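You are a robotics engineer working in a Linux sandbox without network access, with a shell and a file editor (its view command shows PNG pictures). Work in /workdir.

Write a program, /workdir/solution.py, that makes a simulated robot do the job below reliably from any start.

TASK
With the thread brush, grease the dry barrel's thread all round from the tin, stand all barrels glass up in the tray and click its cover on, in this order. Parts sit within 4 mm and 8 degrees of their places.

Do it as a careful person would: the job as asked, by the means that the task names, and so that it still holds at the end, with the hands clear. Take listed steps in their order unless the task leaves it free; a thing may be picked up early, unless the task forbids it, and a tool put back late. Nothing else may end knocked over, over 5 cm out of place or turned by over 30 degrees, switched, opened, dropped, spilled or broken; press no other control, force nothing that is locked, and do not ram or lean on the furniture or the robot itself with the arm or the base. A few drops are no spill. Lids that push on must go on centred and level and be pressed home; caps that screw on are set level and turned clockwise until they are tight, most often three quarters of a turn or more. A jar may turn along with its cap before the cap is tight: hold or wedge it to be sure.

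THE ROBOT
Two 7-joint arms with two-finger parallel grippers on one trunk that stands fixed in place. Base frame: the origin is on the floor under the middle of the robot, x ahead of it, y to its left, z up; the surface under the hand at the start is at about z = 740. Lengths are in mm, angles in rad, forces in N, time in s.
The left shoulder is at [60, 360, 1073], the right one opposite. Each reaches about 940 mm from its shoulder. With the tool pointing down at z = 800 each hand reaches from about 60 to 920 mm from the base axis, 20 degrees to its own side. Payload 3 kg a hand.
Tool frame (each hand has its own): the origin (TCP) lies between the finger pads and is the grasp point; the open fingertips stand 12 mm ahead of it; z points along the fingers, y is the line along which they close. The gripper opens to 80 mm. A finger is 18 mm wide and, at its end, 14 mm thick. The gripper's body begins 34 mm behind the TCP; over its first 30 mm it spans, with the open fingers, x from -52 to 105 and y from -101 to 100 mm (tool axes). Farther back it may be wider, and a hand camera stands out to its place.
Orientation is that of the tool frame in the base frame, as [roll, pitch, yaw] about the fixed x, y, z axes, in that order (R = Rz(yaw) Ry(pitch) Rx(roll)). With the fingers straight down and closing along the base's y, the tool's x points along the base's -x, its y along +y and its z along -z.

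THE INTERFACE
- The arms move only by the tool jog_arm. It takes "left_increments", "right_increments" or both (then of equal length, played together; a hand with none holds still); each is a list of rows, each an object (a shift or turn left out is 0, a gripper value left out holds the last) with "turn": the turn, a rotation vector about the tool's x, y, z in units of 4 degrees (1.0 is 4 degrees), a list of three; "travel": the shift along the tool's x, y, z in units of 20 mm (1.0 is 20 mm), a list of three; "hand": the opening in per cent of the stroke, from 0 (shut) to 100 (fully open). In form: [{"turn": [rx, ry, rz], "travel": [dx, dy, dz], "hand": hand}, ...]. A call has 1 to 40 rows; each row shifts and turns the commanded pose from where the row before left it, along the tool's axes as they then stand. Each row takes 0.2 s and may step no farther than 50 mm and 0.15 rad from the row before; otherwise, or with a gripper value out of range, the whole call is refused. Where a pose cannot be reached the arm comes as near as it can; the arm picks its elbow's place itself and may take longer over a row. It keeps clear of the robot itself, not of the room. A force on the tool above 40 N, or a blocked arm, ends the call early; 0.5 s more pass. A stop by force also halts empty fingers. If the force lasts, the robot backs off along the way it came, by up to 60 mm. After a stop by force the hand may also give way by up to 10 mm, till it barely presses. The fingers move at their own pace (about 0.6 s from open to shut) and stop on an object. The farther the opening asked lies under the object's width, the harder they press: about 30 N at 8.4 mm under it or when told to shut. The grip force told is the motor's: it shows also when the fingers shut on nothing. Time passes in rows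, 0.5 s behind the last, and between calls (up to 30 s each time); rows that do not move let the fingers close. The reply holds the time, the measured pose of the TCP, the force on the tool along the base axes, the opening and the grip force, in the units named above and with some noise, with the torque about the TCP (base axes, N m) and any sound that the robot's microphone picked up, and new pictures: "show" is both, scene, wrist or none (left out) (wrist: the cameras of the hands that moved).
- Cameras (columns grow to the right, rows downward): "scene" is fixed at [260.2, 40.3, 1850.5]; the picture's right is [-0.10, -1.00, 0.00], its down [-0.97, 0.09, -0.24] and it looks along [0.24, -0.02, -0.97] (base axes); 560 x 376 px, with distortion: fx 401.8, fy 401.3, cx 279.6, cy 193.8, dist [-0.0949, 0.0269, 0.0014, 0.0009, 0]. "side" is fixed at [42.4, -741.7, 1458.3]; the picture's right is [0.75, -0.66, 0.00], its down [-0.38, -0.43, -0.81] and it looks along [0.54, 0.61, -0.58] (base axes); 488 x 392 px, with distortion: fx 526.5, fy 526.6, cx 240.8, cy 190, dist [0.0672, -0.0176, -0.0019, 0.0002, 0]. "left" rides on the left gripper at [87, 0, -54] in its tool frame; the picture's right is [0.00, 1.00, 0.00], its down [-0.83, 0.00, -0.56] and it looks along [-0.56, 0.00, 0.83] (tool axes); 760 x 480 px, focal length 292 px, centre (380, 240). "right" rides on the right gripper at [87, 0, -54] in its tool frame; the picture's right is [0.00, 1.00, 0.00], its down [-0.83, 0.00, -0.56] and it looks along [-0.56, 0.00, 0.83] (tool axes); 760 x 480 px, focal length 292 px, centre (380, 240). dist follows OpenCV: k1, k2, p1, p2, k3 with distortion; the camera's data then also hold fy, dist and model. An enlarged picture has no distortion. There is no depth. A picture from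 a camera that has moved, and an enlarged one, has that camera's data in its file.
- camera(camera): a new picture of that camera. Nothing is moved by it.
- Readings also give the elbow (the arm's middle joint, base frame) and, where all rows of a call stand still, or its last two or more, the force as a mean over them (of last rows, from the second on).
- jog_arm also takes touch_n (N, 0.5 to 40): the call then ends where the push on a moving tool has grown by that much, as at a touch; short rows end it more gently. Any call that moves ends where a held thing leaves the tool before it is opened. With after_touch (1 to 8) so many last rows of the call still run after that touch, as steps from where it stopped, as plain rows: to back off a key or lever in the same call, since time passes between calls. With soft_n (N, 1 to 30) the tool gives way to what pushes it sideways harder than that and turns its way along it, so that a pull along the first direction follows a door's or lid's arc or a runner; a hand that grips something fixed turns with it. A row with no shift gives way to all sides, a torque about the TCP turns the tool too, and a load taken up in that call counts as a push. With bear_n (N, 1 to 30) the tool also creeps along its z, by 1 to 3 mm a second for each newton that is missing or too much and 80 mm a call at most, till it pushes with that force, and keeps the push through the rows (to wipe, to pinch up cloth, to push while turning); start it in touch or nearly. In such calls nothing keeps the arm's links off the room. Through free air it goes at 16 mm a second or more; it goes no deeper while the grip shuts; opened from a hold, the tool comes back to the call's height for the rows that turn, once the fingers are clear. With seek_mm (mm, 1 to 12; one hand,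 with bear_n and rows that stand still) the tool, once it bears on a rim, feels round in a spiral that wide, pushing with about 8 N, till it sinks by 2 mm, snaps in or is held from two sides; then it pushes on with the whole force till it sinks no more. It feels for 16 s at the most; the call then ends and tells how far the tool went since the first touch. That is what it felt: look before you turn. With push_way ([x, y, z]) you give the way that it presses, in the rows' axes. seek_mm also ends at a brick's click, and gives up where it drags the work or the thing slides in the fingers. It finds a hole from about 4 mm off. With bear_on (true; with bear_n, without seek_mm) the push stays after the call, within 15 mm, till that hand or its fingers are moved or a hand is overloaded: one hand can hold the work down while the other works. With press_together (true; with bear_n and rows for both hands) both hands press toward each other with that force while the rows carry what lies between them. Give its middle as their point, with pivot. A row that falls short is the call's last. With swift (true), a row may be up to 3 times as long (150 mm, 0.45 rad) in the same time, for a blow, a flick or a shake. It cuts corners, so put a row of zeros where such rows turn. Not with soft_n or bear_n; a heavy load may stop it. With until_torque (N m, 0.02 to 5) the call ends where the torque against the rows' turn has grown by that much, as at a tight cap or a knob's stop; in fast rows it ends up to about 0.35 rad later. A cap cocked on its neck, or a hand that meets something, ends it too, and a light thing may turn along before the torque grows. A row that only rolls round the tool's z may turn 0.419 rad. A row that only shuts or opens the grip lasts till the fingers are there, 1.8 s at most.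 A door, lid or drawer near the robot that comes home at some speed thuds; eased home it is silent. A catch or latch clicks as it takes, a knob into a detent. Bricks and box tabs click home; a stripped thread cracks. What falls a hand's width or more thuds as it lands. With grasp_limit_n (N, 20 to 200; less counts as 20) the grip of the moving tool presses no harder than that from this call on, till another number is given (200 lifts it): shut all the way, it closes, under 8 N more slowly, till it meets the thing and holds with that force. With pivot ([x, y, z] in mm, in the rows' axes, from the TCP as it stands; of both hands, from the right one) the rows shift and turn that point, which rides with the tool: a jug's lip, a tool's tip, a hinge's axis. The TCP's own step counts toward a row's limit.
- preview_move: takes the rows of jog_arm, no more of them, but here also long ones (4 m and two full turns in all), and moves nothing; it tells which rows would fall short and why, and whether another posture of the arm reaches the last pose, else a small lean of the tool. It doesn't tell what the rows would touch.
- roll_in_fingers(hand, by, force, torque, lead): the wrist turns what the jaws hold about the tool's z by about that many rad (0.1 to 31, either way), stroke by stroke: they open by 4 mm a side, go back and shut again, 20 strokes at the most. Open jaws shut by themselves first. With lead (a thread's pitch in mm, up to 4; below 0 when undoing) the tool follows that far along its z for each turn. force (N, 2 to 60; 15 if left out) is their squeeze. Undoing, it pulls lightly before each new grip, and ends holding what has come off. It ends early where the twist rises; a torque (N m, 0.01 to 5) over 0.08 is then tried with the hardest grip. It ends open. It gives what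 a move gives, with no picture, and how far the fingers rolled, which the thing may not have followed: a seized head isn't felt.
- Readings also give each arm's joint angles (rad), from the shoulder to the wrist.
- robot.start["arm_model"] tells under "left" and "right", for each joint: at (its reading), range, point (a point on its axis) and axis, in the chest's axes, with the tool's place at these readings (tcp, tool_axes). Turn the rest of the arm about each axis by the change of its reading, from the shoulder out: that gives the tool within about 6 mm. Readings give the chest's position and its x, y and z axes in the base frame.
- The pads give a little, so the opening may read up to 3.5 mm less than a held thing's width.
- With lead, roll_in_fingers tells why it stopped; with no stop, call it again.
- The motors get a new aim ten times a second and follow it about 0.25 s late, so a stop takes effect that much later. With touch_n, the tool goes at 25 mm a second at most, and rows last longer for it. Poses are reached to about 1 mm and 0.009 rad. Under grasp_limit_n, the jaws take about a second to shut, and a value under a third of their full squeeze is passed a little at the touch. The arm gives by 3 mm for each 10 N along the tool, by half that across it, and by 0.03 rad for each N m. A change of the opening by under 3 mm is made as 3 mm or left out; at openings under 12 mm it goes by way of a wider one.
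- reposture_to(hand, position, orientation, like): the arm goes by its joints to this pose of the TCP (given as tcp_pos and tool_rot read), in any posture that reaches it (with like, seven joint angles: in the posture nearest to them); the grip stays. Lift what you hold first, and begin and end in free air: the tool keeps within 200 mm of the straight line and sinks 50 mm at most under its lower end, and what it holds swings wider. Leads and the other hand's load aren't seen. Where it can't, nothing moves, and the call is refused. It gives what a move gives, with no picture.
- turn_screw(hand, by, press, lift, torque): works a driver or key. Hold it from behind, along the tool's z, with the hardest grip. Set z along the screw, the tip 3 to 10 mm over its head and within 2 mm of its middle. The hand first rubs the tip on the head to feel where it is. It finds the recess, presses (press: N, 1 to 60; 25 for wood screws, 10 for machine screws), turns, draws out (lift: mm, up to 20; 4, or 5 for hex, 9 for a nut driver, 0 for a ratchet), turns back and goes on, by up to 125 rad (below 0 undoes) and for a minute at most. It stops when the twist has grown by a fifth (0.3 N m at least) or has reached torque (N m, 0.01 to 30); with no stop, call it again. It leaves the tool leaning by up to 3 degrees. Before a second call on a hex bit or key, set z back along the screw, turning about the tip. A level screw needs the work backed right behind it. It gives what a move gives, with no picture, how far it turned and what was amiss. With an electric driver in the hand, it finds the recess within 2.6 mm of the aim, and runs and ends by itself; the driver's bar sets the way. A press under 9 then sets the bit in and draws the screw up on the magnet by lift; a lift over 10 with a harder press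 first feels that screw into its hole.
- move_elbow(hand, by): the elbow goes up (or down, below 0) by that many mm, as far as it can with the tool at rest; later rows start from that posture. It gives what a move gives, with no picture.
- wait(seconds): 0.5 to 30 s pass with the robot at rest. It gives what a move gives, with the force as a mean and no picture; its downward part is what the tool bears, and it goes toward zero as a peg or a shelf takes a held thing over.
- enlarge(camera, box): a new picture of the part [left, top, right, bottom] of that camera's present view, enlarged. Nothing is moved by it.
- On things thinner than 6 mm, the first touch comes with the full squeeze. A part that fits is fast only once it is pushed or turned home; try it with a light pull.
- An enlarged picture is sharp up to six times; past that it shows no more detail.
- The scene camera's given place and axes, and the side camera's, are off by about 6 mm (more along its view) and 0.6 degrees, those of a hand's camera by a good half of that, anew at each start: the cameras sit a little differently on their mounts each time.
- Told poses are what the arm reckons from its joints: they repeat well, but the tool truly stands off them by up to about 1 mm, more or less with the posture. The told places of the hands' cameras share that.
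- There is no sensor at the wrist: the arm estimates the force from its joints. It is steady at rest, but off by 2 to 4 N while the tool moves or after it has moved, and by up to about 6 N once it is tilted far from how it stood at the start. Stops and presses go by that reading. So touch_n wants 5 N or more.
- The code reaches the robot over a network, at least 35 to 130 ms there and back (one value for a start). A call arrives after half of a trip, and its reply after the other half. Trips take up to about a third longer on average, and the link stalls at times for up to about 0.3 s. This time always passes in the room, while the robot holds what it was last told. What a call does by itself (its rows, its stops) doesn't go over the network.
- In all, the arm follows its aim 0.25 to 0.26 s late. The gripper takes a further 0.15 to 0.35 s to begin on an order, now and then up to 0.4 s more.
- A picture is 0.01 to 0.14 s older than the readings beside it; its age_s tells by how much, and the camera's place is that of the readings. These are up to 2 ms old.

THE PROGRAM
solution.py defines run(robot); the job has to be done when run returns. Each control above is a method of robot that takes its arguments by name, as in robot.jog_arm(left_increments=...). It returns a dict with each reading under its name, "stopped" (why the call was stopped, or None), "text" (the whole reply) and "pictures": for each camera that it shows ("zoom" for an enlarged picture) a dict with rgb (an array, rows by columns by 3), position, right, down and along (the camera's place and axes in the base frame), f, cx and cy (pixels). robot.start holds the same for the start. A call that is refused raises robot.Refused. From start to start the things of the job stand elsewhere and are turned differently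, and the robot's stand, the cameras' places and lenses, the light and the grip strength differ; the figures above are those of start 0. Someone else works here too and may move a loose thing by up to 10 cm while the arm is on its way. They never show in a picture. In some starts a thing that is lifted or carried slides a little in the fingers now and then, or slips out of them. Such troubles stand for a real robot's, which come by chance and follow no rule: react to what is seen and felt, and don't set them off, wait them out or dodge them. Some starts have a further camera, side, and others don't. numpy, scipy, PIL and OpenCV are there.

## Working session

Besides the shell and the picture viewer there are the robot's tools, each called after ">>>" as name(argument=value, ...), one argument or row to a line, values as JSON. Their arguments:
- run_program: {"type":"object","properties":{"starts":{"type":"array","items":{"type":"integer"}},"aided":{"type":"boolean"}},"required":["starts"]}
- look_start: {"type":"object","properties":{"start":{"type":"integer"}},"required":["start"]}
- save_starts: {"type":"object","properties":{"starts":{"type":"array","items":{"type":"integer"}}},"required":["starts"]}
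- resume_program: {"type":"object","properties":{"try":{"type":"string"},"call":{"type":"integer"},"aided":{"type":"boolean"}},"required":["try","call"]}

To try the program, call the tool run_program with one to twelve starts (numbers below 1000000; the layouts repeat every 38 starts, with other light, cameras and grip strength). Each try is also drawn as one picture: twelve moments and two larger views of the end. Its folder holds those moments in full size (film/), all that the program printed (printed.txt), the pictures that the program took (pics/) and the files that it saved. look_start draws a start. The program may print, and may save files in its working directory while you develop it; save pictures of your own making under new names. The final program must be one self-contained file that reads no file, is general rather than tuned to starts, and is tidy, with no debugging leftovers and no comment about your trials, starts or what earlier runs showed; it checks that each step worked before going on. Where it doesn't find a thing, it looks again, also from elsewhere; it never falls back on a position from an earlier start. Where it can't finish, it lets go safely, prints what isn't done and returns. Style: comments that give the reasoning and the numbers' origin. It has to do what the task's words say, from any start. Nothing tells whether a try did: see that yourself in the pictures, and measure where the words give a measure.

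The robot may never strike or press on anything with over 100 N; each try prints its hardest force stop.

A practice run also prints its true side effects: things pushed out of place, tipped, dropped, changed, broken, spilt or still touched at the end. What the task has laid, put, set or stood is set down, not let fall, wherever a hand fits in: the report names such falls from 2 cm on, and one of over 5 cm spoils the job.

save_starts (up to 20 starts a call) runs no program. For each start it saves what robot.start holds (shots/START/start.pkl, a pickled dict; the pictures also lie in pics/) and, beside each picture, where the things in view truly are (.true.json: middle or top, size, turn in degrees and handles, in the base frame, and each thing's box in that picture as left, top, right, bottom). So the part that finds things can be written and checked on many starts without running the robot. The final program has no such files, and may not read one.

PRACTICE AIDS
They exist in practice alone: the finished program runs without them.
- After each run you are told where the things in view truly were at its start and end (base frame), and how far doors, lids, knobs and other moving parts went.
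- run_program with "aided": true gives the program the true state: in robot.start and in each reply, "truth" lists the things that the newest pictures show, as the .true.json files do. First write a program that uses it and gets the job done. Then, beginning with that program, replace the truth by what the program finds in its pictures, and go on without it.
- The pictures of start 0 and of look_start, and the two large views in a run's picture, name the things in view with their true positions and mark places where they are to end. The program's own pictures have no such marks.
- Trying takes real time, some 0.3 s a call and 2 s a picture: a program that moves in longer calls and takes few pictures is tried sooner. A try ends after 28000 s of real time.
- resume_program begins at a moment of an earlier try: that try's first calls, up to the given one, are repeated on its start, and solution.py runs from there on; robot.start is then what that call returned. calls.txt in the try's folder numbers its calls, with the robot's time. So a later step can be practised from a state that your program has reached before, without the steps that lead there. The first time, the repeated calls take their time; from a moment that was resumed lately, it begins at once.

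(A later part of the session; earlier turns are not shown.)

```bash
cd /workdir && sed -n 290,531p src/50_find.py
```

```text
    for _ in range(6):
        k, i, j = np.unravel_index(scores.argmax(), scores.shape)
        if scores[k, i, j] > 0.3:
            yield Thing(shape, spots[i, j] + UP * ground_under(mat, spots[i, j]), yaws[k], kind)
        scores[:, apart(spots, spots[i, j]) < 50] = 0


def tray_places(views, mat):
    dark, thing = (mean(from_above(views, kind, MAT + TRAY_HEIGHT), 0, 0.4) for kind in ('dark', 'thing'))
    return search(TRAY, 'thing', mat, dark, 1 - thing)


def tin_places(views, mat):
    pale = mean(from_above(views, 'pale', MAT + GREASE_LEVEL), 0, 0.4)
    return search(TIN, 'pale', mat, pale, 1 - pale, [0.0])


def cover_places(views, mat):
    """The clear cover veils the ground, but is neither black like the tray nor white like a carton."""
    covered = ramp(footprints(views, mat, ('thing', 'film')), 0.1, 0.4)
    dark, pale = (mean(from_above(views, kind, MAT), 0, 0.4) for kind in ('dark', 'pale'))
    return search(COVER, 'film', mat, covered * (1 - dark) * (1 - 0.8 * pale), 1 - covered)


def likeliest(candidates, views):
    """The first candidate whose outline is confirmed, else the first as roughly found, else None."""
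    candidates = list(candidates)
    return next((thing for thing in candidates if thing.refine(views)), next(iter(candidates), None))


def find_fallen_cover(views, near):
    """The place and angles of the cover, however it has come to rest, in the form of a pose; None if it is not seen.

    Its wall is brighter than what lies just outside. Poses are drawn at random, first widely enough for the
    hand's run-on after a slip and for a tilt of 25 degrees, then ever more closely round the best so far."""
    edge = ring(1, 0, 36) / np.abs(ring(1, 0, 36)).max(1, keepdims=True)
    wall, outside = ((edge * (COVER.max(0) + out) + 10 * UP) @ FINGERS_DOWN for out in (-5, 7))
    random, spread = np.random.default_rng(0), np.array([110, 110, 35, 0.5, 0.45, 0.45])
    qs = near + spread * random.uniform(-1, 1, (30000, 6))
    for scatter in (0.2, 0.14, 0.1, 0.07, 0.05, 0):
        steps = np.hstack([view.sample('veil', to_room(qs, wall)) - view.sample('veil', to_room(qs, outside))
                           for view in views])
        best = qs[np.argsort(-np.nansum(steps.clip(-0.3, 0.3), 1))[:100]]
        qs = np.repeat(best, 40, 0) + scatter * spread * random.normal(size=(4000, 6))
    q, confirmed = fit(lambda q: [(view, to_room(q, COVER @ FINGERS_DOWN)) for view in views], best[:10].mean(0),
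                       spread / 4, 'veil', (15, 10, 5, 3, 1.5))
    return q if confirmed > 0.6 else None  # a corner of the leaflet can supply half of such an outline


def find_barrels(views, mat, taken, count):
    """Up to so many barrels, standing or lying, outside the cells marked as taken; the best first."""
    ground = ground_under(mat, GRID)
    filled = mean([view.sample('thing', GRID + (ground + 14)[..., None] * UP) for view in views])
    open_cells = (cv2.blur(np.nan_to_num(filled).astype(np.float32), (5, 5)) > 0.7) & ~taken
    spots, floor = GRID[open_cells], ground[open_cells]
    coarse = np.all(spots[:, :2] % (2 * CELL) == 0, axis=1)
    places = [spots + (floor + 18)[:, None] * UP]
    axis = [np.tile(UP, (len(spots), 1))]
    for angle in np.arange(16) * np.pi / 8:
        places.append((spots + (floor + BARREL_RADIUS)[:, None] * UP)[coarse])
        axis.append(np.tile(heading(angle), (coarse.sum(), 1)))
    places, axis = np.vstack(places), np.vstack(axis)

    # What one barrel explains in the pictures is no evidence for another.
    explained = [np.zeros(view.shape, np.uint8) for view in views]
    barrels = []
    while len(places) and len(barrels) < count:
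        # Standing is favoured a little, since a lying barrel has 16 headings to match by chance.
        score = barrel_likeness(views, places, axis, explained) * (0.88 + 0.12 * axis[:, 2])
        best = score.argmax()
        if score[best] < 0.55:
            break
        barrel = Barrel(places[best], axis[best])
        if barrel.is_reversed(views):
            barrel.axis = -barrel.axis
        barrel.refine(views)
        barrels.append(barrel)
        for view, mask in zip(views, explained):
            view.paint(mask, barrel.points(), 1.5)
        keep = (score > 0.4) & (apart(places, barrel.place) > 22)
        places, axis = places[keep], axis[keep]
    return barrels


def stray_likeness(views, place, axis, floor):
    """Like barrel_likeness, on the black tray: only a greased thread and an upturned glass stand out there."""
    totals, weights = 0.0, 0.7
    for view in views:
        thread, square, front, across = side_points(view, place, axis, (-11.5, -8, -3, 0.5), (-1.2, -0.5, 0, 0.5, 1.2))
        border = [*side_points(view, place, axis, (-15.5, 4, 8))[0],
                  *(place + h * axis + s * 14.5 * across for h in (-11, -5.5, 0) for s in (-1, 1))]
        face = [place + 18 * axis + 7.5 * d for d in (front, -front, across, -across)]
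        thread, border, face = (np.where(np.array(points)[..., 2] > floor, view.sample(kind, np.array(points)), np.nan)
                                for kind, points in (('yellow', thread), ('yellow', border), ('glass', face)))
        weight = np.array([ramp(square, 0.3, 0.7) * np.mean(~np.isnan(thread), 0),
                           ramp(axis[:, 2], 0.9, 1) * np.mean(~np.isnan(face), 0)])
        totals += weight * [mean(thread, 0, 0.0) - mean(border, 0, 0.3), mean(face, 0, 0.0) / 2]
        weights += weight
    return np.sum(totals / weights, 0)


def find_stray(views, tray, filled):
    """A barrel that has fallen onto the tray, or None: it stands or lies on top, or leans in a pocket."""
    ways = np.array([heading(k * np.pi / 8) for k in range(16)])
    spots = tray.at(lattice(np.arange(-93, 94, 3), np.arange(-48, 49, 3), [TRAY_HEIGHT]))
    tries = [(spots + 18 * UP, UP)] + [(spots + BARREL_RADIUS * UP, way) for way in ways]
    tries += [(tray.at(POCKETS[~filled]) + 26.5 * UP + 7 * way, way * np.sin(tilt) + UP * np.cos(tilt))
              for way in ways for tilt in (0.5, 0.8, 1.1, 2.1, 2.4)]
    places, axis = np.vstack([p for p, _ in tries]), np.vstack([np.tile(a, (len(p), 1)) for p, a in tries])
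    best = stray_likeness(views, places, axis, spots[0, 2]).argmax()
    places = places[best] + lattice(np.arange(-3, 3.1), np.arange(-3, 3.1), [0])
    scores = stray_likeness(views, places, np.tile(axis[best], (len(places), 1)), spots[0, 2])
    # One that leans is taken by its upper end. Which way one lies can't be told, so its thread is taken.
    grips = np.sign(axis[best, 2]) * np.array([10, 4]) if axis[best, 2] else (-5, 1)
    return Barrel(places[scores.argmax()], axis[best], grips) if scores.max() > 0.25 else None


def glass_in_pockets(views, tray):
    """For each pocket, how much of a glass shows where a seated barrel's top would be."""
    face = np.vstack([ring(3, BARREL_HEIGHT, 6), ring(7, BARREL_HEIGHT, 12)])
    seen = np.array([mean(view.sample('glass', tray.at(POCKETS)[:, None] + face), 1) for view in views])
    return np.ma.median(np.ma.masked_invalid(seen), 0).filled(0)


def calibrate(arms, views, things, doubt):
    """Find how each hand's camera sits on its mount from how things shift between its views.

    The slack is what the robot's description gives, a good 3 mm and 0.3 degrees, times the doubt.
    Each arm also stands a little off its told pose, so that the two may place a thing 4 mm apart:
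    their views are shifted to meet halfway at the first of the things."""
    def outlines_of(x):
        arm.mount_error = x[:6]
        shapes = [thing.varied(change).points() for thing, change in zip(things, x[6:].reshape(-1, 3))]
        return [(view, points) for view in views if view.arm is arm for points in shapes]
    slack = np.r_[doubt * np.array([3, 3, 5, 0.4, 0.4, 0.4]), np.tile([4, 4, 0.05], len(things))]
    shifts = {}
    for arm in arms:
        x, _ = fit(outlines_of, np.r_[arm.mount_error, np.zeros(3 * len(things))], slack, reaches=(9, 6, 3, 1.5))
        arm.mount_error, shifts[arm] = x[:6], x[6:8]
    for view in views:
        view.told_place[:2] -= np.clip(shifts[view.arm] - mean(list(shifts.values())), -3, 3)


class Backdrop:
    """The leaflet and whatever else stands behind the mat.

    The leaflet leans back by 27 degrees; 25 are allowed for."""
    LEAN = 0.44

    def __init__(self, views, mat, others):
        behind = (GRID[..., 0] > mat.place[0]) & (mat.distance(GRID) > 0)
        for thing in others:
            behind &= thing.distance(GRID) > 15
        solid = ((footprints(views, mat) > 0.5) & behind).astype(np.uint8)
        # Whatever is no wider than a barrel does not belong to it.
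        solid = np.maximum.accumulate(cv2.morphologyEx(solid, cv2.MORPH_OPEN, np.ones((7, 23))), 0)
        self.gaps = cv2.distanceTransform(1 - solid, cv2.DIST_L2, 5).clip(0, 500) * CELL - 3

    def distance(self, points):
        foot = points[..., :2] - np.maximum(points[..., 2:] - BENCH, 0) * [np.tan(self.LEAN), 0]
        index = np.moveaxis((foot - GRID[0, 0, :2]) / CELL, -1, 0)
        return map_coordinates(self.gaps, index, order=1, mode='nearest') * np.cos(self.LEAN)


def brush_match(views, lines, parts):
    """0 to 1: how well the brush's colours stand out along lines, each two points with the tip last."""
    back, tip = lines[..., :1, :], lines[..., 1:, :]
    way, scores = unit(tip - back), []
    for kind, first, last in parts:
        behind, across, _ = lattice(np.arange(first - 6, last + 6, 2) + 0.5, np.arange(-7.5, 8), [0]).T
        inside = (behind > first) & (behind < last) & (np.abs(across) < 4)
        for view in views:
            flat = unit(np.cross(way, tip - view.told_place))
            seen = view.sample(kind, tip - behind[:, None] * way + across[:, None] * flat)
            scores.append(mean(seen[..., inside], -1) - mean(seen[..., ~inside], -1))
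    return np.nansum(scores, 0) / np.maximum(np.sum(~np.isnan(scores), 0), len(parts))


def brush_frame(line):
    """Rows: along the brush, sideways and upward."""
    way = unit(line[1] - line[0])
    side = unit(np.cross(way, UP))
    return np.array([way, side, np.cross(side, way)])


def fit_brush(views, lines, parts, slack):
    """The best of the lines, adjusted till it fits the pictures; None if it doesn't.

    slack is how far each of the two points may plausibly move along the brush, sideways and upward."""
    line, slack = lines[brush_match(views, lines, parts).argmax()], np.ravel(slack)
    moves = np.eye(6)[slack > 0].reshape(-1, 2, 3) @ brush_frame(line)

    def cost(x):
        return 0.03 * np.sum((x / slack[slack > 0]) ** 2) - brush_match(views, line + np.tensordot(x, moves, 1), parts)
    simplex = 2 * np.eye(len(moves) + 1, len(moves), -1)
    options = {'initial_simplex': simplex, 'xatol': 0.1, 'fatol': 0.01}
    best = minimize(cost, simplex[0], method='Nelder-Mead', options=options)
    return line + np.tensordot(best.x, moves, 1) if -best.fun > 0.3 else None


class Brush(Rod):
    """Its axis points to the tuft. The grips keep the fingers off the posts of the rest."""

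    def __init__(self, place, axis):
        super().__init__(BRUSH, place, axis, (-15, 5, -35, 25, -78, 71, -88, 80))
        self.yaw, self.ends = np.arctan2(axis[1], axis[0]), self.at([-BRUSH_HALF, BRUSH_HALF])

    @staticmethod
    def fitted(views, lines, slack):
        line = fit_brush(views, lines, (TUFT, RED, WHITE), slack)
        if line is None:
            return None
        way = unit(line[1] - line[0])
        return Brush(line[1] - BRUSH_HALF * way, way)

    def seen_in(self, view):
        """The brush as one view shows it, if it is still about here; heights can't be told, and stay."""
        shifts = lattice(np.arange(-9, 10, 3), np.arange(-6, 7, 3), [0]) @ brush_frame(self.ends)
        return Brush.fitted([view], self.ends + shifts[:, None], [[0, 30, 0], [30, 30, 0]])


def find_brush(views):
    """The brush, level or propped up on something, or None. The search begins at the red of its handle."""
    lines = []
    for z in np.arange(BENCH + 4, MAT + 45, 6):
        red = mean(from_above(views, 'red', z), 0, 0.0)
        count, labels, stats, _ = cv2.connectedComponentsWithStats((red > 0.25).astype(np.uint8))
        for k in np.flatnonzero(stats[1:, 4] > 30) + 1:
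            spots, weights = GRID[labels == k], red[labels == k]
            spread, ways = np.linalg.eigh(np.cov(spots[:, :2].T, aweights=weights))
            width, length = np.sqrt(12 * spread)
            if 35 < length < 75 and width < 20:  # the band is 57 mm by 9
                middle, half = np.average(spots, 0, weights) + z * UP, (RED[1] + RED[2]) / 2
                lines += [middle + np.outer([half - 2 * BRUSH_HALF, half], unit([*(sign * ways[:, 1]), slope]))
                          for sign in (-1, 1) for slope in np.arange(-0.4, 0.41, 0.1)]
    return Brush.fitted(views, np.array(lines), [[0, 30, 30], [30, 30, 30]]) if lines else None


def find_held_brush(views, line):
    """Where a held brush truly runs, as its points at the grip and at the tip; None if it is not seen."""
    shifts = lattice(np.arange(-15, 16, 5), np.arange(-6, 7, 3), np.arange(-60, 61, 2.5)) @ brush_frame(line)
    return fit_brush(views, line + shifts[:, None] * [[0], [1]], (TUFT, RED), [[0, 0, 5], [30, 30, 30]])
```

```bash
cd /workdir && cat src/60_scene.py
```

```text
# --------------------------------------------------------------------------
# What is where, and which hand takes it how
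# --------------------------------------------------------------------------
# Things are carried low: at HOVER a held barrel's foot is 15 mm over the tallest thing, a seated barrel.
HOVER = MAT + 90
TIPS_OVER_FOOT = 23.0  # keeps the fingers 3 mm above the thread and 5 mm above the tray
WIDE, NARROW = 37, 32  # openings round a barrel; the narrow one fits between pockets 45 mm apart
SLIM, WIDER = 17, 50  # the openings round the brush and round the ridge of a tilted cover
PAD = np.array([0.0, 0.0, 4.0])  # the middle of the finger pads
HALF_TURNS = np.pi * np.arange(-2, 3)
NO_WAY = 100.0  # the cost of a pose that is out of reach or would hit something

# What a hand holds: its outline in the tool frame, the pose that puts it back, the opening that it gives.
Load = namedtuple('Load', 'thing points back_to width')
# A hand takes a thing in one pose and puts it down in another; result is the thing as it then lies.
Plan = namedtuple('Plan', 'cost arm take put result')


def yaws_along(axis, half_turns):
    """The yaws that head along the axis, or with one half turn against it."""
    return np.arctan2(axis[1], axis[0]) + np.pi * np.arange(half_turns - 2, 3, 2)


def extra_width(rod, q):
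    """How much wider than usual a barrel is between the fingers: not at all, unless it is taken by its ends."""
    return (BARREL_HEIGHT - 2 * BARREL_RADIUS) * (abs(rod.axis @ axes(q)[:, 1]) > 0.7)


class Scene:
    """All that a survey shows. previous is the scene of the survey before it, if there was one."""

    def __init__(self, views, arms, previous):
        self.mat = find_mat(views)
        self.tray = self.mat and next(tray_places(views, self.mat), None)
        if self.tray is None:
            raise Trouble('the tray is not to be seen')
        doubt = 0.1 if previous else 1  # the first survey, with all barrels out, shows the mounts best
        calibrate(arms, views, [self.tray], doubt)
        self.tray.refine(views)
        self.mat = find_mat(views)
        self.filled = glass_in_pockets(views, self.tray) > 0.4
        self.hide_seated(views)
        taken = (self.tray.distance(GRID) < 8) | (self.mat.distance(GRID) > 150)
        taken |= Backdrop(views, self.mat, [self.tray]).distance(GRID) < 4
        taken |= GRID[..., 0] < self.mat.points()[:, 0].min() - 35  # the bench's front edge
        self.barrels = find_barrels(views, self.mat, taken, np.sum(~self.filled))
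        calibrate(arms, views, [self.tray] + [barrel for barrel in self.barrels if barrel.upright], doubt)
        if not self.tray.refine(views):
            raise Trouble('the tray is not to be seen')
        for barrel in self.barrels:
            barrel.refine(views)
        self.missing = np.sum(~self.filled) - len(self.barrels)
        self.stray = find_stray(views, self.tray, self.filled) if self.missing else None
        self.tin = likeliest(tin_places(views, self.mat), views)
        self.cover = likeliest(cover_places(views, self.mat), views)
        self.brush = find_brush(views)
        # What is hidden just now stays an obstacle where it was last seen; it is looked at again before use.
        for name in ('tin', 'cover', 'brush'):
            setattr(self, name, getattr(self, name) or previous and getattr(previous, name))
            if getattr(self, name) is None:
                raise Trouble(f'the {name} is not to be seen')
        home = self.brush_home = previous.brush_home if previous else self.brush
        self.rest = [Thing(shape, (*home.at(along)[:2], MAT), home.yaw) for shape, along in REST]
        self.backdrop = Backdrop(views, self.mat, [self.tray, self.cover])
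        # For each cell, how far the mat round it is bare.
        bare = np.nan_to_num(np.fmax.reduce(from_above(views, 'mat', MAT))) > 0.7
        self.bare = cv2.distanceTransform(bare.astype(np.uint8), cv2.DIST_L2, 5) * CELL

    def seated(self, pocket):
        return Barrel(self.tray.at(POCKETS[pocket])[0] + UP * BARREL_HEIGHT / 2, UP)

    def hide_seated(self, views):
        """Seated barrels stick out over the tray's outline and would draw its fit after them."""
        for view in views:
            for pocket in np.flatnonzero(self.filled):
                view.paint(view.hidden, self.seated(pocket).points(), 2.5)
        return views

    def brush_is_home(self):
        return np.linalg.norm(self.brush.ends - self.brush_home.ends, axis=1).max() < 12

    def things(self):
        seated = [self.seated(pocket) for pocket in np.flatnonzero(self.filled)]
        return [self.tray, self.tin, self.cover, self.brush, *self.rest, *self.barrels, *seated]

    def gaps(self, points, leave_out=()):
        """For each obstacle, its distance from each set of points. Heights are known best, so count double."""
        gaps = [self.backdrop.distance(points).min(-1)]
        heights = points[..., 2].min(0)
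        low = points[:, heights < max(HOVER - 25, heights.min() + 1)]
        gaps.append(2 * np.minimum(self.mat.distance(low), low[..., 2] - BENCH).min(-1))
        return np.array(gaps + [thing.distance(low).min(-1) for thing in self.things()
                                if thing not in leave_out and apart(points[:, 0], thing.place).min() < 260])

    def cost(self, arm, qs, opening, leave_out=()):
        """Near 0 for poses with room all round and well within reach; about 1 for 3 mm of room.

        Under 1.5 mm of room, the error of the survey and of the arm together, a pose is ruled out."""
        ease = np.minimum(arm.ease(qs), arm.ease(at_height(qs, HOVER)))
        cost = np.full(len(qs), NO_WAY)
        fair = ease > -0.6
        if fair.any():
            gaps = self.gaps(to_room(qs[fair], hand_points(opening)), leave_out)
            cost[fair] = np.exp(-3 * ease[fair]) + 4 * np.exp(-gaps.clip(0) / 2.5).sum(0) + NO_WAY * (gaps.min(0) < 1.5)
        for missed in arm.missed:
            cost += 3 * (apart(qs, missed) < 15) * (np.abs(qs[:, 3] - missed[3]) < 0.4)
        return cost + 0.5 * np.abs(qs[:, 4]) + 0.04 * np.abs(qs[:, 3] - arm.bearing(qs) + 0.5 * arm.sign)

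    def route(self, arm, start, goal, load=None):
        """The way between two raised poses: straight if that is easy, else drawn in to turn."""
        def drawn_in(q, radius):
            out = q[:2] - arm.shoulder[:2]
            return pose((*(arm.shoulder[:2] + out * min(1, radius / np.linalg.norm(out))), q[2]), q[3])

        def merit(way):
            qs = np.array(path_through([start, *way], 40, 0.2))
            points = hand_points(WIDE) if load is None else np.vstack([hand_points(WIDE), load.points])
            return min(arm.ease(qs).min(), self.backdrop.distance(to_room(qs, points)).min() / 25, 0.5)
        ways = [[goal]] + [[drawn_in(start, r), drawn_in(goal, r), goal] for r in (740, 660, 580, 500)]
        merits = [merit(way) - 0.02 * i for i, way in enumerate(ways)]
        return ways[int(np.argmax(merits))]

    def viewpoints(self, arm, place):
        """Three poses that show all of a tray-sized thing, from sides as different as reach allows."""
        qs = np.vstack([pose_for(place, [-back, 0, 190], arm.yaws(place), 0) for back in (50, 100, 150)])
        cost = self.cost(arm, qs, 80) + apart(qs, place) / 100
        off = qs[:, 3] - arm.bearing(place)
        return [qs[np.argmin(cost + 3 * np.abs(off - side))] for side in (-1.5, 0, 1.5)]

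    def spots(self, leave_out, count=8):
        """Bare places on the mat to set a barrel down, roomy ones that both hands reach first."""
        places = GRID[::5, ::5][self.bare[::5, ::5] > 24] + MAT * UP
        room = np.min([thing.distance(places) for thing in self.things() if thing is not leave_out], 0)
        merit = np.minimum(room, 70) - apart(places, (580, 0)) / 6 - 1000 * (room < 30)
        spots = []
        while len(spots) < count and len(merit) and merit.max() > -500:
            spots.append(places[merit.argmax()])
            merit[apart(places, spots[-1]) < 45] = -1000
        return spots

    def work_place(self):
        """Where the left hand holds the barrel for brushing: in easy reach of both arms, a hand's width
        clear of the right one at brush and tin, and over bare mat, where a barrel that slips does no harm."""
        nearest = np.array([540, max(60, self.brush_home.place[1] + 230, self.tin.place[1] + 250), MAT + 108])
        off = GRID - nearest
        merit = np.minimum(self.bare, 40) - apart(GRID, nearest) / 10
        merit[(np.abs(off[..., 0]) > 100) | (off[..., 1] < 0) | (off[..., 1] > 150)] = -NO_WAY
        return GRID.reshape(-1, 3)[merit.argmax()] + nearest[2] * UP

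    def opening(self, rod):
        return SLIM if rod is self.brush else NARROW if rod is self.stray else WIDE

    def grips(self, arm, rod, leans):
        """For each lean and place of grip, the best pose to take a barrel or the brush, as (cost, pose)."""
        if abs(rod.axis[2]) > 0.9:
            ways = [(arm.yaws(rod.place), rod.place, TIPS_OVER_FOOT - BARREL_HEIGHT / 2, 0)]
        else:  # the fingertips go 9.5 mm past the axis, or as far as the ground lets them
            places = rod.at(rod.grips)
            depths = np.maximum(-9.5, ground_under(self.mat, places) + 1.5 - places[:, 2])
            ways = [(yaws_along(rod.axis, k), places[rank], depths[rank], 0.6 * rank)
                    for k in (0, 1) for rank in range(len(places))]
        for lean in leans:
            for yaws, place, tips, extra in ways:
                qs = at_height(pose_for(place, PAD, yaws, lean), place[2] + tips + tip_depth(lean))
                cost = self.cost(arm, qs, self.opening(rod), [rod])
                if cost.min() < NO_WAY:
                    yield cost.min() + extra, qs[cost.argmin()]

    def end_grips(self, arm, barrel):
        """The same for a lying barrel that has rolled against something, so that only its ends are free.

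        These are 20 mm wide, so the fingers may stand a little aside or askew; shutting, they turn it square."""
        across = np.cross(barrel.axis, UP)
        yaws = np.r_[yaws_along(across, 0), yaws_along(across, 1)]
        for lean, off, skew in product(np.radians(np.arange(-40, 41, 10)), (0, -4, 4), (0, -0.3, 0.3)):
            qs = pose_for(barrel.place + off * across, PAD, yaws + skew, lean)
            qs = at_height(qs, barrel.place[2] - 5 + tip_depth(lean))
            cost = self.cost(arm, qs, WIDE + extra_width(barrel, qs[0]), [barrel])
            if cost.min() < NO_WAY:
                yield cost.min() + abs(off) / 8 + 4 * abs(skew), qs[cost.argmin()]

    def deliveries(self, arm, rod, take, results, cost=0.0):
        """Plans to leave a rod, so taken, as one of the results, given as (rod, extra cost)."""
        middle, axis = to_tool(take, rod.place), rod.axis @ axes(take)
        standing = np.arctan2(-axis[0], -axis[2])  # the lean that makes it upright
        for result, extra in results:
            if result.upright:
                yaws, lean = arm.yaws(result.place), standing
            elif extra_width(rod, take):
                yaws, lean = yaws_along(np.cross(result.axis, UP), int(axis[1] < 0)), take[4]
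            else:
                yaws, lean = yaws_along(result.axis, int(standing < 0)), standing - np.copysign(np.pi / 2, standing)
            if abs(lean) < 1.15:  # any flatter, the hand's body would be on the mat
                qs = pose_for(result.place, middle, yaws, lean)
                there = self.cost(arm, qs, NARROW + extra_width(rod, take), [rod])
                if there.min() < NO_WAY:
                    yield Plan(cost + there.min() + extra, arm, take, qs[there.argmin()], result)

    def carries(self, arms, rod, results, step):
        """Such plans for both hands, leaning in steps of so many degrees."""
        return [plan for arm in arms for cost, take in self.grips(arm, rod, np.radians(np.arange(-50, 50, step)))
                for plan in self.deliveries(arm, rod, take, results, cost)]

    def stands(self, barrel):
        """Standing results on the mat; they cost more than a pocket, since the barrel must be taken again."""
        return [(Barrel(spot + UP * BARREL_HEIGHT / 2, UP), 3 + 0.1 * i) for i, spot in enumerate(self.spots(barrel))]

    def pockets(self, arms):
        """The empty pockets as results: far ones first, and last those that overhang the mat."""
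        empty = [self.seated(pocket) for pocket in np.flatnonzero(~self.filled)]
        if self.tray.place[2] == MAT:
            empty = [b for b in empty if self.mat.distance(b.place * [1, 1, 0]) < 0] or empty
        far = np.array([min(apart(b.place, arm.shoulder) for arm in arms) for b in empty])
        return list(zip(empty, (far.max() - far) / 100))

    def layings(self, arms, barrel):
        """Lying results from which it is easy to stand the barrel up; 1.5 mm high, for the fingertips' sake."""
        lying = [Barrel(spot + UP * (BARREL_RADIUS + 1.5), heading(angle))
                 for spot in self.spots(barrel) for angle in np.arange(8) * np.pi / 4]
        results = [(laid, 5 + self.standing_cost(arms, laid)) for laid in lying]
        return sorted(results, key=lambda result: result[1])[:6]

    def stagings(self, arms, barrel):
        """Plans that make the barrel handier: stand it near the middle, or else lay it so that this can be done."""
        plans = self.carries(arms, barrel, self.stands(barrel), 5)
        if not barrel.upright and min([NO_WAY] + [plan.cost for plan in plans]) > 9:
            layings = self.layings(arms, barrel)
            plans += self.carries(arms, barrel, layings, 5)
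            plans += [plan for arm in arms for cost, take in self.end_grips(arm, barrel)  # last, to spare the glass
                      for plan in self.deliveries(arm, barrel, take, layings, cost + 6)]
        return plans

    def standing_cost(self, arms, barrel):
        """To stand a barrel up the hand turns by 90 degrees, so it must take it leaning toward the foot."""
        return min([NO_WAY] + [cost for arm in arms for cost, take in self.grips(arm, barrel, (0.52, -0.87))
                               if axes(take)[:, 2] @ barrel.axis < 0])

    def seatings(self, arms, barrel):
        return self.carries(arms, barrel, self.pockets(arms), 10) if barrel.upright else []

    def cover_grips(self, arm):
        """Poses that take the cover across its ridge, as (cost, pose); upright and in the middle is best."""
        for lean, off in product(np.radians(np.arange(-40, 40, 5)), (0, -10, 10, -20, 20)):
            qs = pose_for(self.cover.at([off, 0, 0])[0], PAD, self.cover.yaw + HALF_TURNS, lean)
            qs = at_height(qs, self.cover.place[2] + COVER[:, 2].max() + 2 + tip_depth(lean))
            for cost, q in zip(self.cost(arm, qs, WIDE, [self.cover]), qs):
                if cost < NO_WAY:
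                    yield cost + abs(off) / 10 + abs(lean), q

    def cover_plans(self, arm):
        """Plans to take the cover and set it on the tray."""
        home = self.tray.place + COVER_HOME * UP
        for cost, take in self.cover_grips(arm):
            puts = pose_for(home, to_tool(take, self.cover.place), self.tray.yaw + HALF_TURNS, take[4])
            there = self.cost(arm, puts, WIDE, self.things())
            if there.min() < NO_WAY:
                yield Plan(cost + there.min(), arm, take, puts[there.argmin()], None)

    def cover_returns(self, arm, fallen):
        """Plans to take the cover as it has fallen and lay it, either way round, where it lay before."""
        levels = pose(self.cover.place, self.cover.yaw + HALF_TURNS[:2])
        for (cost, put), level in product(self.cover_grips(arm), levels):
            take = pose_of(to_room(fallen, to_tool(level, put[:3]))[0], axes(fallen) @ axes(level).T @ axes(put))
            takes = take + np.outer(HALF_TURNS[::2], [0, 0, 0, 1, 0, 0])
            there = self.cost(arm, takes, WIDER, [self.cover]) + 0.1 * np.abs(takes[:, 3] - put[3])
            if there.min() < NO_WAY:
                yield Plan(cost + there.min(), arm, takes[there.argmin()], put, None)
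```

```bash
cd /workdir && sed -n 1,300p src/70_job.py
```

```text
# --------------------------------------------------------------------------
# The job
# --------------------------------------------------------------------------
# The brush is held 140 mm from its tip, the hand leaning 22 degrees: the wrist can then both
# point it steeply into the tin and hold it nearly level.
BRUSH_GRIP, BRUSH_LEAN = -35.0, np.radians(22)
# The left hand rolls between these yaws, a good half turn with its camera turned away from the
# right hand. Brushed from both sides, the thread is then passed all round with some overlap.
ROLL = (0.6, -3.0)
FOOT_UNDER_HAND = TIPS_OVER_FOOT + 12  # the fingertips stand 12 mm ahead of the TCP
# The tuft covers half of the thread's 15 mm at a time. These heights of its tip over the foot are the
# middles of the two halves; the upper has 0.7 mm more, so that the tuft gets well clear of the lower.
THREAD_ROWS = (8.7, 17.0)
BARREL_HELD, BRUSH_HELD, COVER_HELD = 23.0, 7.5, 21.5  # what the opening reads: the pads give about 1 mm
HIGH_HOVER = HOVER + 15  # brush and cover are long, and may droop in the fingers
PATIENCE = 14  # fresh starts without any progress; greasing is long, and a barrel may slip often in it


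def working_grip(brush):
    return pose(brush.at(BRUSH_GRIP), brush.yaw, BRUSH_LEAN)


class Job:
    """The steps, and what is known of how far they have got."""

    def __init__(self, robot):
        self.robot = robot
        self.left, self.right = self.arms = [Arm(robot, 'left'), Arm(robot, 'right')]
        self.scene = None
        self.greased = self.cover_is_on = self.closed = False
        self.work_place = self.foot = None  # of the left hand and of its barrel while that is brushed
        self.brush_line = None  # the held brush's grip and tip in the tool frame
        self.rows_to_brush, self.rows_brushed, self.coats = list(THREAD_ROWS), 0, 0
        self.dip_depth = 2.5  # shallow, since pushing on the tuft turns the brush in the fingers

    # ---- moving ----------------------------------------------------------
    def other(self, arm):
        return self.left if arm is self.right else self.right

    def travel(self, arm, goal, **options):
        """Rise clear of everything and go to a raised pose; near the other hand, go straight and don't turn."""
        def stand_off(q):  # each hand reaches about 105 mm from its TCP
            return moved(q, [0, arm.sign * max(0, 240 - apart(q, self.other(arm).q)), 0])
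        start = at_height(arm.q, max(arm.q[2], HOVER))
        if arm.q[2] < HOVER - 30:  # in a call of its own, since the arm cuts corners
            arm.move(start, step=15, rest=0)
        way = self.scene.route(arm, stand_off(start), stand_off(goal), arm.load) if self.scene else []
        arm.move(start, stand_off(start), *way, goal, **options)

    def park(self, arm):
        if np.linalg.norm((arm.q - arm.park_pose)[:3]) > 20:
            self.travel(arm, at_height(arm.park_pose, max(HOVER + 60, arm.q[2])), rest=0)
            arm.move(arm.park_pose)
            arm.unwind()

    def first_feasible(self, plans):
        """The cheapest plan that the arm itself says it can follow, the other arm drawn aside."""
        for plan in sorted(plans, key=lambda plan: plan.cost)[:25]:
            self.park(self.other(plan.arm))
            way = [at_height(plan.arm.q, max(plan.arm.q[2], HOVER))]
            for q in [plan.put] if plan.arm.load else [plan.take, plan.put]:
                way += self.scene.route(plan.arm, way[-1], at_height(q, HOVER)) + [q, at_height(q, HOVER)]
            if plan.arm.can_follow(*way):
                return plan
        raise Trouble('no way to reach it')

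    def holds(self, arm):
        return arm.load is not None and abs(arm.width() - arm.load.width) < 2.5

    def check_hold(self, arm):
        if not self.holds(arm):
            raise Trouble(f'the {arm.name} hand has lost its hold')

    def take(self, arm, thing, q, width, hover=HOVER):
        """Go down round the thing, shut the fingers and lift it; width is what they should then read."""
        if not arm.go(q, step=5, touch_n=10):
            # Touching down up to 4 mm early, as on the hole plate, still leaves a good grip.
            if not arm.reply['stopped'] or arm.measured()[2] > q[2] + 4:
                arm.missed.append(q)
                raise Trouble('the fingers did not get all the way down')
            q = at_height(q, arm.measured()[2] + 1)
            arm.move(q)
        arm.load = Load(thing, to_tool(q, thing.points()), q, width)
        arm.move(opening=0, rest=5)
        self.check_hold(arm)
        arm.move(at_height(q, hover), step=15)
        self.check_hold(arm)

    def lower(self, arm, q):
        """Lower the load by touch to 1.5 mm past its place; returns how far above that it came to rest."""
        if arm.go(at_height(q, q[2] + 24), step=5, rest=0, touch_n=9):
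            arm.go(at_height(q, q[2] - 1.5), step=3, touch_n=8)
        return arm.measured()[2] - q[2]

    def release(self, arm):
        """Open just enough to come free, which keeps the fingers off the neighbours, and rise."""
        arm.go(opening=max(arm.load.width + 9, SLIM), rest=4)
        arm.load = None
        arm.move(at_height(arm.q, HOVER), step=15, rest=0)

    def put_back(self, arm):
        if self.holds(arm):
            q = arm.load.back_to
            self.travel(arm, at_height(q, HIGH_HOVER))
            # At the limit of its reach the arm may fall short on the way down; a little nearer it doesn't.
            for nearer in (0, 6, 12):
                if self.lower(arm, moved(q, -nearer * heading(arm.bearing(q)))) < 3 or arm.reply['stopped']:
                    break
            if arm.load.thing is self.scene.brush:
                self.scene.brush = self.scene.brush_home
        if arm.load:
            self.release(arm)

    def let_go(self, arm):
        """The last resort: set down by touch what is still held, right where it is."""
        if self.holds(arm):
            arm.go(at_height(arm.q, BENCH + tip_depth(arm.q[4])), step=5, touch_n=8)
        if arm.load:
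            self.release(arm)

    def clear_hands(self):
        """Put back whatever is held and draw both arms aside."""
        for arm in (self.right, self.left):
            self.return_cover(arm)
            try:
                self.put_back(arm)
            except Trouble:
                self.let_go(arm)
            self.park(arm)

    # ---- looking ---------------------------------------------------------
    def survey(self, shift):
        """Look at the bench from all round with both hands' cameras; shift moves the viewpoints.

        From 240 mm up, a picture takes in most of the mat. The right hand's last stop shows the bench beside it."""
        self.left.move(pose((400 + 2 * shift, 3 * shift, 1060)), opening=80)
        views = [self.left.look()]
        mat = find_mat(views)
        if mat is None:
            raise Trouble('the mat is not to be seen')
        x, y = mat.place[:2] + [25 - abs(shift), 10 + shift]
        for arm in self.arms:
            s = arm.sign
            stops = [pose((x - 70, y + 100 * s, 990)), pose((x - 40, y + 200 * s, 990), -1.57 * s),
                     pose((x, y + 110 * s, 990), -3.1 * s)]
            for q in stops + [pose((x - 70, y - 380, 990))] * (arm is self.right):
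                arm.go(q, opening=80)
                views.append(arm.look())
            arm.move(arm.park_pose)
            arm.unwind()
        old, self.scene = self.scene, Scene(views, self.arms, self.scene)
        barrels = self.scene.barrels
        if self.scene.stray:
            self.lift_off_tray()
            raise Trouble('a barrel had fallen onto the tray')
        if self.scene.missing:
            raise Trouble(f'{self.scene.missing} of the barrels not seen on the bench or in a pocket')
        if not self.greased:
            if self.scene.filled.any():
                self.unseat(self.scene.filled.argmax())
                raise Trouble('a barrel had got into a pocket before the greasing')
            # A partly greased barrel may look finished, so those known as finished are ruled out first.
            known = [b.place for b in old.barrels if not b.dry] if old and any(b.dry for b in old.barrels) else []
            unknown = [b for b in barrels if all(apart(b.place, place) > 8 for place in known)]
            min(unknown or barrels, key=lambda b: greasiness(views, b.place, b.axis)).dry = True

    def check_tray(self, arm, trust):
        if not self.scene.tray.is_in_place(self.scene.hide_seated([arm.look()]), trust):
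            raise Trouble('the tray has been moved')

    # ---- barrels ---------------------------------------------------------
    def take_barrel(self, arm, barrel, q):
        wider = extra_width(barrel, q)
        self.travel(arm, at_height(q, HOVER), opening=WIDE + wider)
        seen, views = Barrel(barrel.place, barrel.axis), [arm.look()]
        if not seen.refine(views) or apart(seen.place, barrel.place) > 6:
            arm.missed.append(q)  # if it is there after all, another side will show it better
            raise Trouble('a barrel is not where it was')
        if barrel.staged and barrel.upright and seen.is_reversed(views):
            raise Trouble('a barrel has been stood on its glass')
        # One view is good to 1.1 mm and the survey to 0.8 mm; a barrel set down since is less certain.
        shift = (0.7 if barrel.staged else 0.35) * (seen.place - barrel.place)
        q = moved(q, shift)
        q[3] += np.cross(barrel.axis, seen.axis)[2]
        barrel.place, barrel.axis = barrel.place + shift, seen.axis
        arm.move(at_height(q, HOVER), rest=0)
        self.take(arm, barrel, q, BARREL_HELD + wider)

    def deliver(self, plan):
        """Set the held barrel down as planned: in a pocket, or on the mat to be taken anew."""
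        scene, arm, barrel, q = self.scene, plan.arm, plan.arm.load.thing, plan.put
        pocket = next((k for k in range(len(POCKETS)) if apart(scene.seated(k).place, plan.result.place) < 5), None)
        self.travel(arm, at_height(q, HOVER))
        if pocket is not None:
            self.check_tray(arm, 0.4)
            q = moved(q, scene.seated(pocket).place - plan.result.place)
            arm.move(at_height(q, HOVER), rest=0)
        self.check_hold(arm)
        # A pocket has 1.5 mm of play. Its rim stops the foot 18 mm short or the thread 13 mm short, so it
        # may take two searches to get in. A barrel that has slid in the fingers touches down early too.
        height, before = self.lower(arm, q), np.inf
        while pocket is not None and self.holds(arm) and 7 < height < min(before - 2, 30):
            arm.seek(9, 4)
            height, before = arm.q[2] - q[2], height
        self.check_hold(arm)
        if height > 11:
            raise Trouble('a barrel did not go down into its place')
        self.release(arm)
        if pocket is None:
            barrel.place, barrel.axis, barrel.staged = plan.result.place, plan.result.axis, True
        else:
            scene.filled[pocket] = True
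            scene.barrels.remove(barrel)

    def lift_off_tray(self):
        """Move a barrel that has fallen onto the tray to the mat, or first a seated one that is in its way."""
        scene, barrel = self.scene, self.scene.stray
        results = scene.stands(barrel) if barrel.upright else scene.layings(self.arms, barrel)
        plans = scene.carries(self.arms, barrel, results, 5)
        if not plans and scene.filled.any():
            scene.barrels.append(barrel)
            self.unseat(min(np.flatnonzero(scene.filled), key=lambda k: apart(scene.seated(k).place, barrel.place)))
            return
        _, arm, take, put, _ = self.first_feasible(plans)
        self.travel(arm, at_height(take, HOVER), opening=NARROW)
        self.check_tray(arm, 0)
        self.take(arm, barrel, take, BARREL_HELD)
        arm.load = arm.load._replace(back_to=put)
        self.put_back(arm)

    def unseat(self, pocket):
        self.scene.stray, self.scene.filled[pocket] = self.scene.seated(pocket), False
        self.lift_off_tray()

    def with_stagings(self, barrel, plans):
        """The plans, and if none is easy, also those that first move the barrel to a handier place."""
        if min([NO_WAY] + [plan.cost for plan in plans]) > 3.5 and not (barrel.staged and barrel.upright):
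            return plans + self.scene.stagings(self.arms, barrel)
        return plans

    def seat_next(self):
        """Near barrels go first, which clears the way to the far ones."""
        barrel = min(self.scene.barrels, key=lambda b: (not b.staged, not b.upright, b.place[0]))
        plan = self.first_feasible(self.with_stagings(barrel, self.scene.seatings(self.arms, barrel)))
        self.take_barrel(plan.arm, barrel, plan.take)
        self.deliver(plan)

    # ---- greasing --------------------------------------------------------
    def take_dry_barrel(self):
        """The left hand must hold it straight from above, to roll it about its own axis."""
        barrel = next(b for b in self.scene.barrels if b.dry)
        for _ in range(4):
            grips = self.scene.grips(self.left, barrel, [0.0]) if barrel.upright else []
            plans = [Plan(cost, self.left, take, pose(self.work_place), None) for cost, take in grips]
            plan = self.first_feasible(self.with_stagings(barrel, plans))
            self.take_barrel(plan.arm, barrel, plan.take)
            if plan.result is None:
                return
            self.deliver(plan)
        raise Trouble('the dry barrel is out of reach')

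    def look_at_brush(self, arm, q, opening):
        """Look at the brush from this pose, and make sure that it lies where it is thought to."""
        self.travel(arm, q, opening=opening)
        brush = self.scene.brush.seen_in(arm.look())
        if brush is None:
            raise Trouble('the brush is not where it should be')
        return brush

    def tidy_brush(self):
        """Lay the brush back on its rest, with either hand, if it has fallen or been moved."""
        scene = self.scene
        if scene.brush_is_home():
            return
        _, arm, take, put, _ = self.first_feasible(scene.carries(self.arms, scene.brush, [(scene.brush_home, 0)], 10))
        self.look_at_brush(arm, at_height(take, HOVER), SLIM)
        self.take(arm, scene.brush, take, BRUSH_HELD, HIGH_HOVER)
        arm.load = arm.load._replace(back_to=put)
        self.lay_brush_down(arm)

    def lay_brush_down(self, arm):
        self.put_back(arm)
        self.look_at_brush(arm, arm.q, 80)

    def make_room_for_brush(self):
        """Stand a barrel elsewhere if it is where the hand must go to take the brush."""
        hand = to_room(working_grip(self.scene.brush), hand_points(SLIM))
        for barrel in self.scene.barrels:
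            if barrel.distance(hand).min() < 2:
                plan = self.first_feasible(self.scene.stagings(self.arms, barrel))
                self.take_barrel(plan.arm, barrel, plan.take)
                self.deliver(plan)

    def take_brush(self):
        arm, brush = self.right, self.scene.brush
        # Seen from across, both of its ends are equally near the camera, which places it best.
        brush = self.look_at_brush(arm, pose((*brush.place[:2], HIGH_HOVER), brush.yaw - np.pi / 2), SLIM)
        q = working_grip(brush)
```

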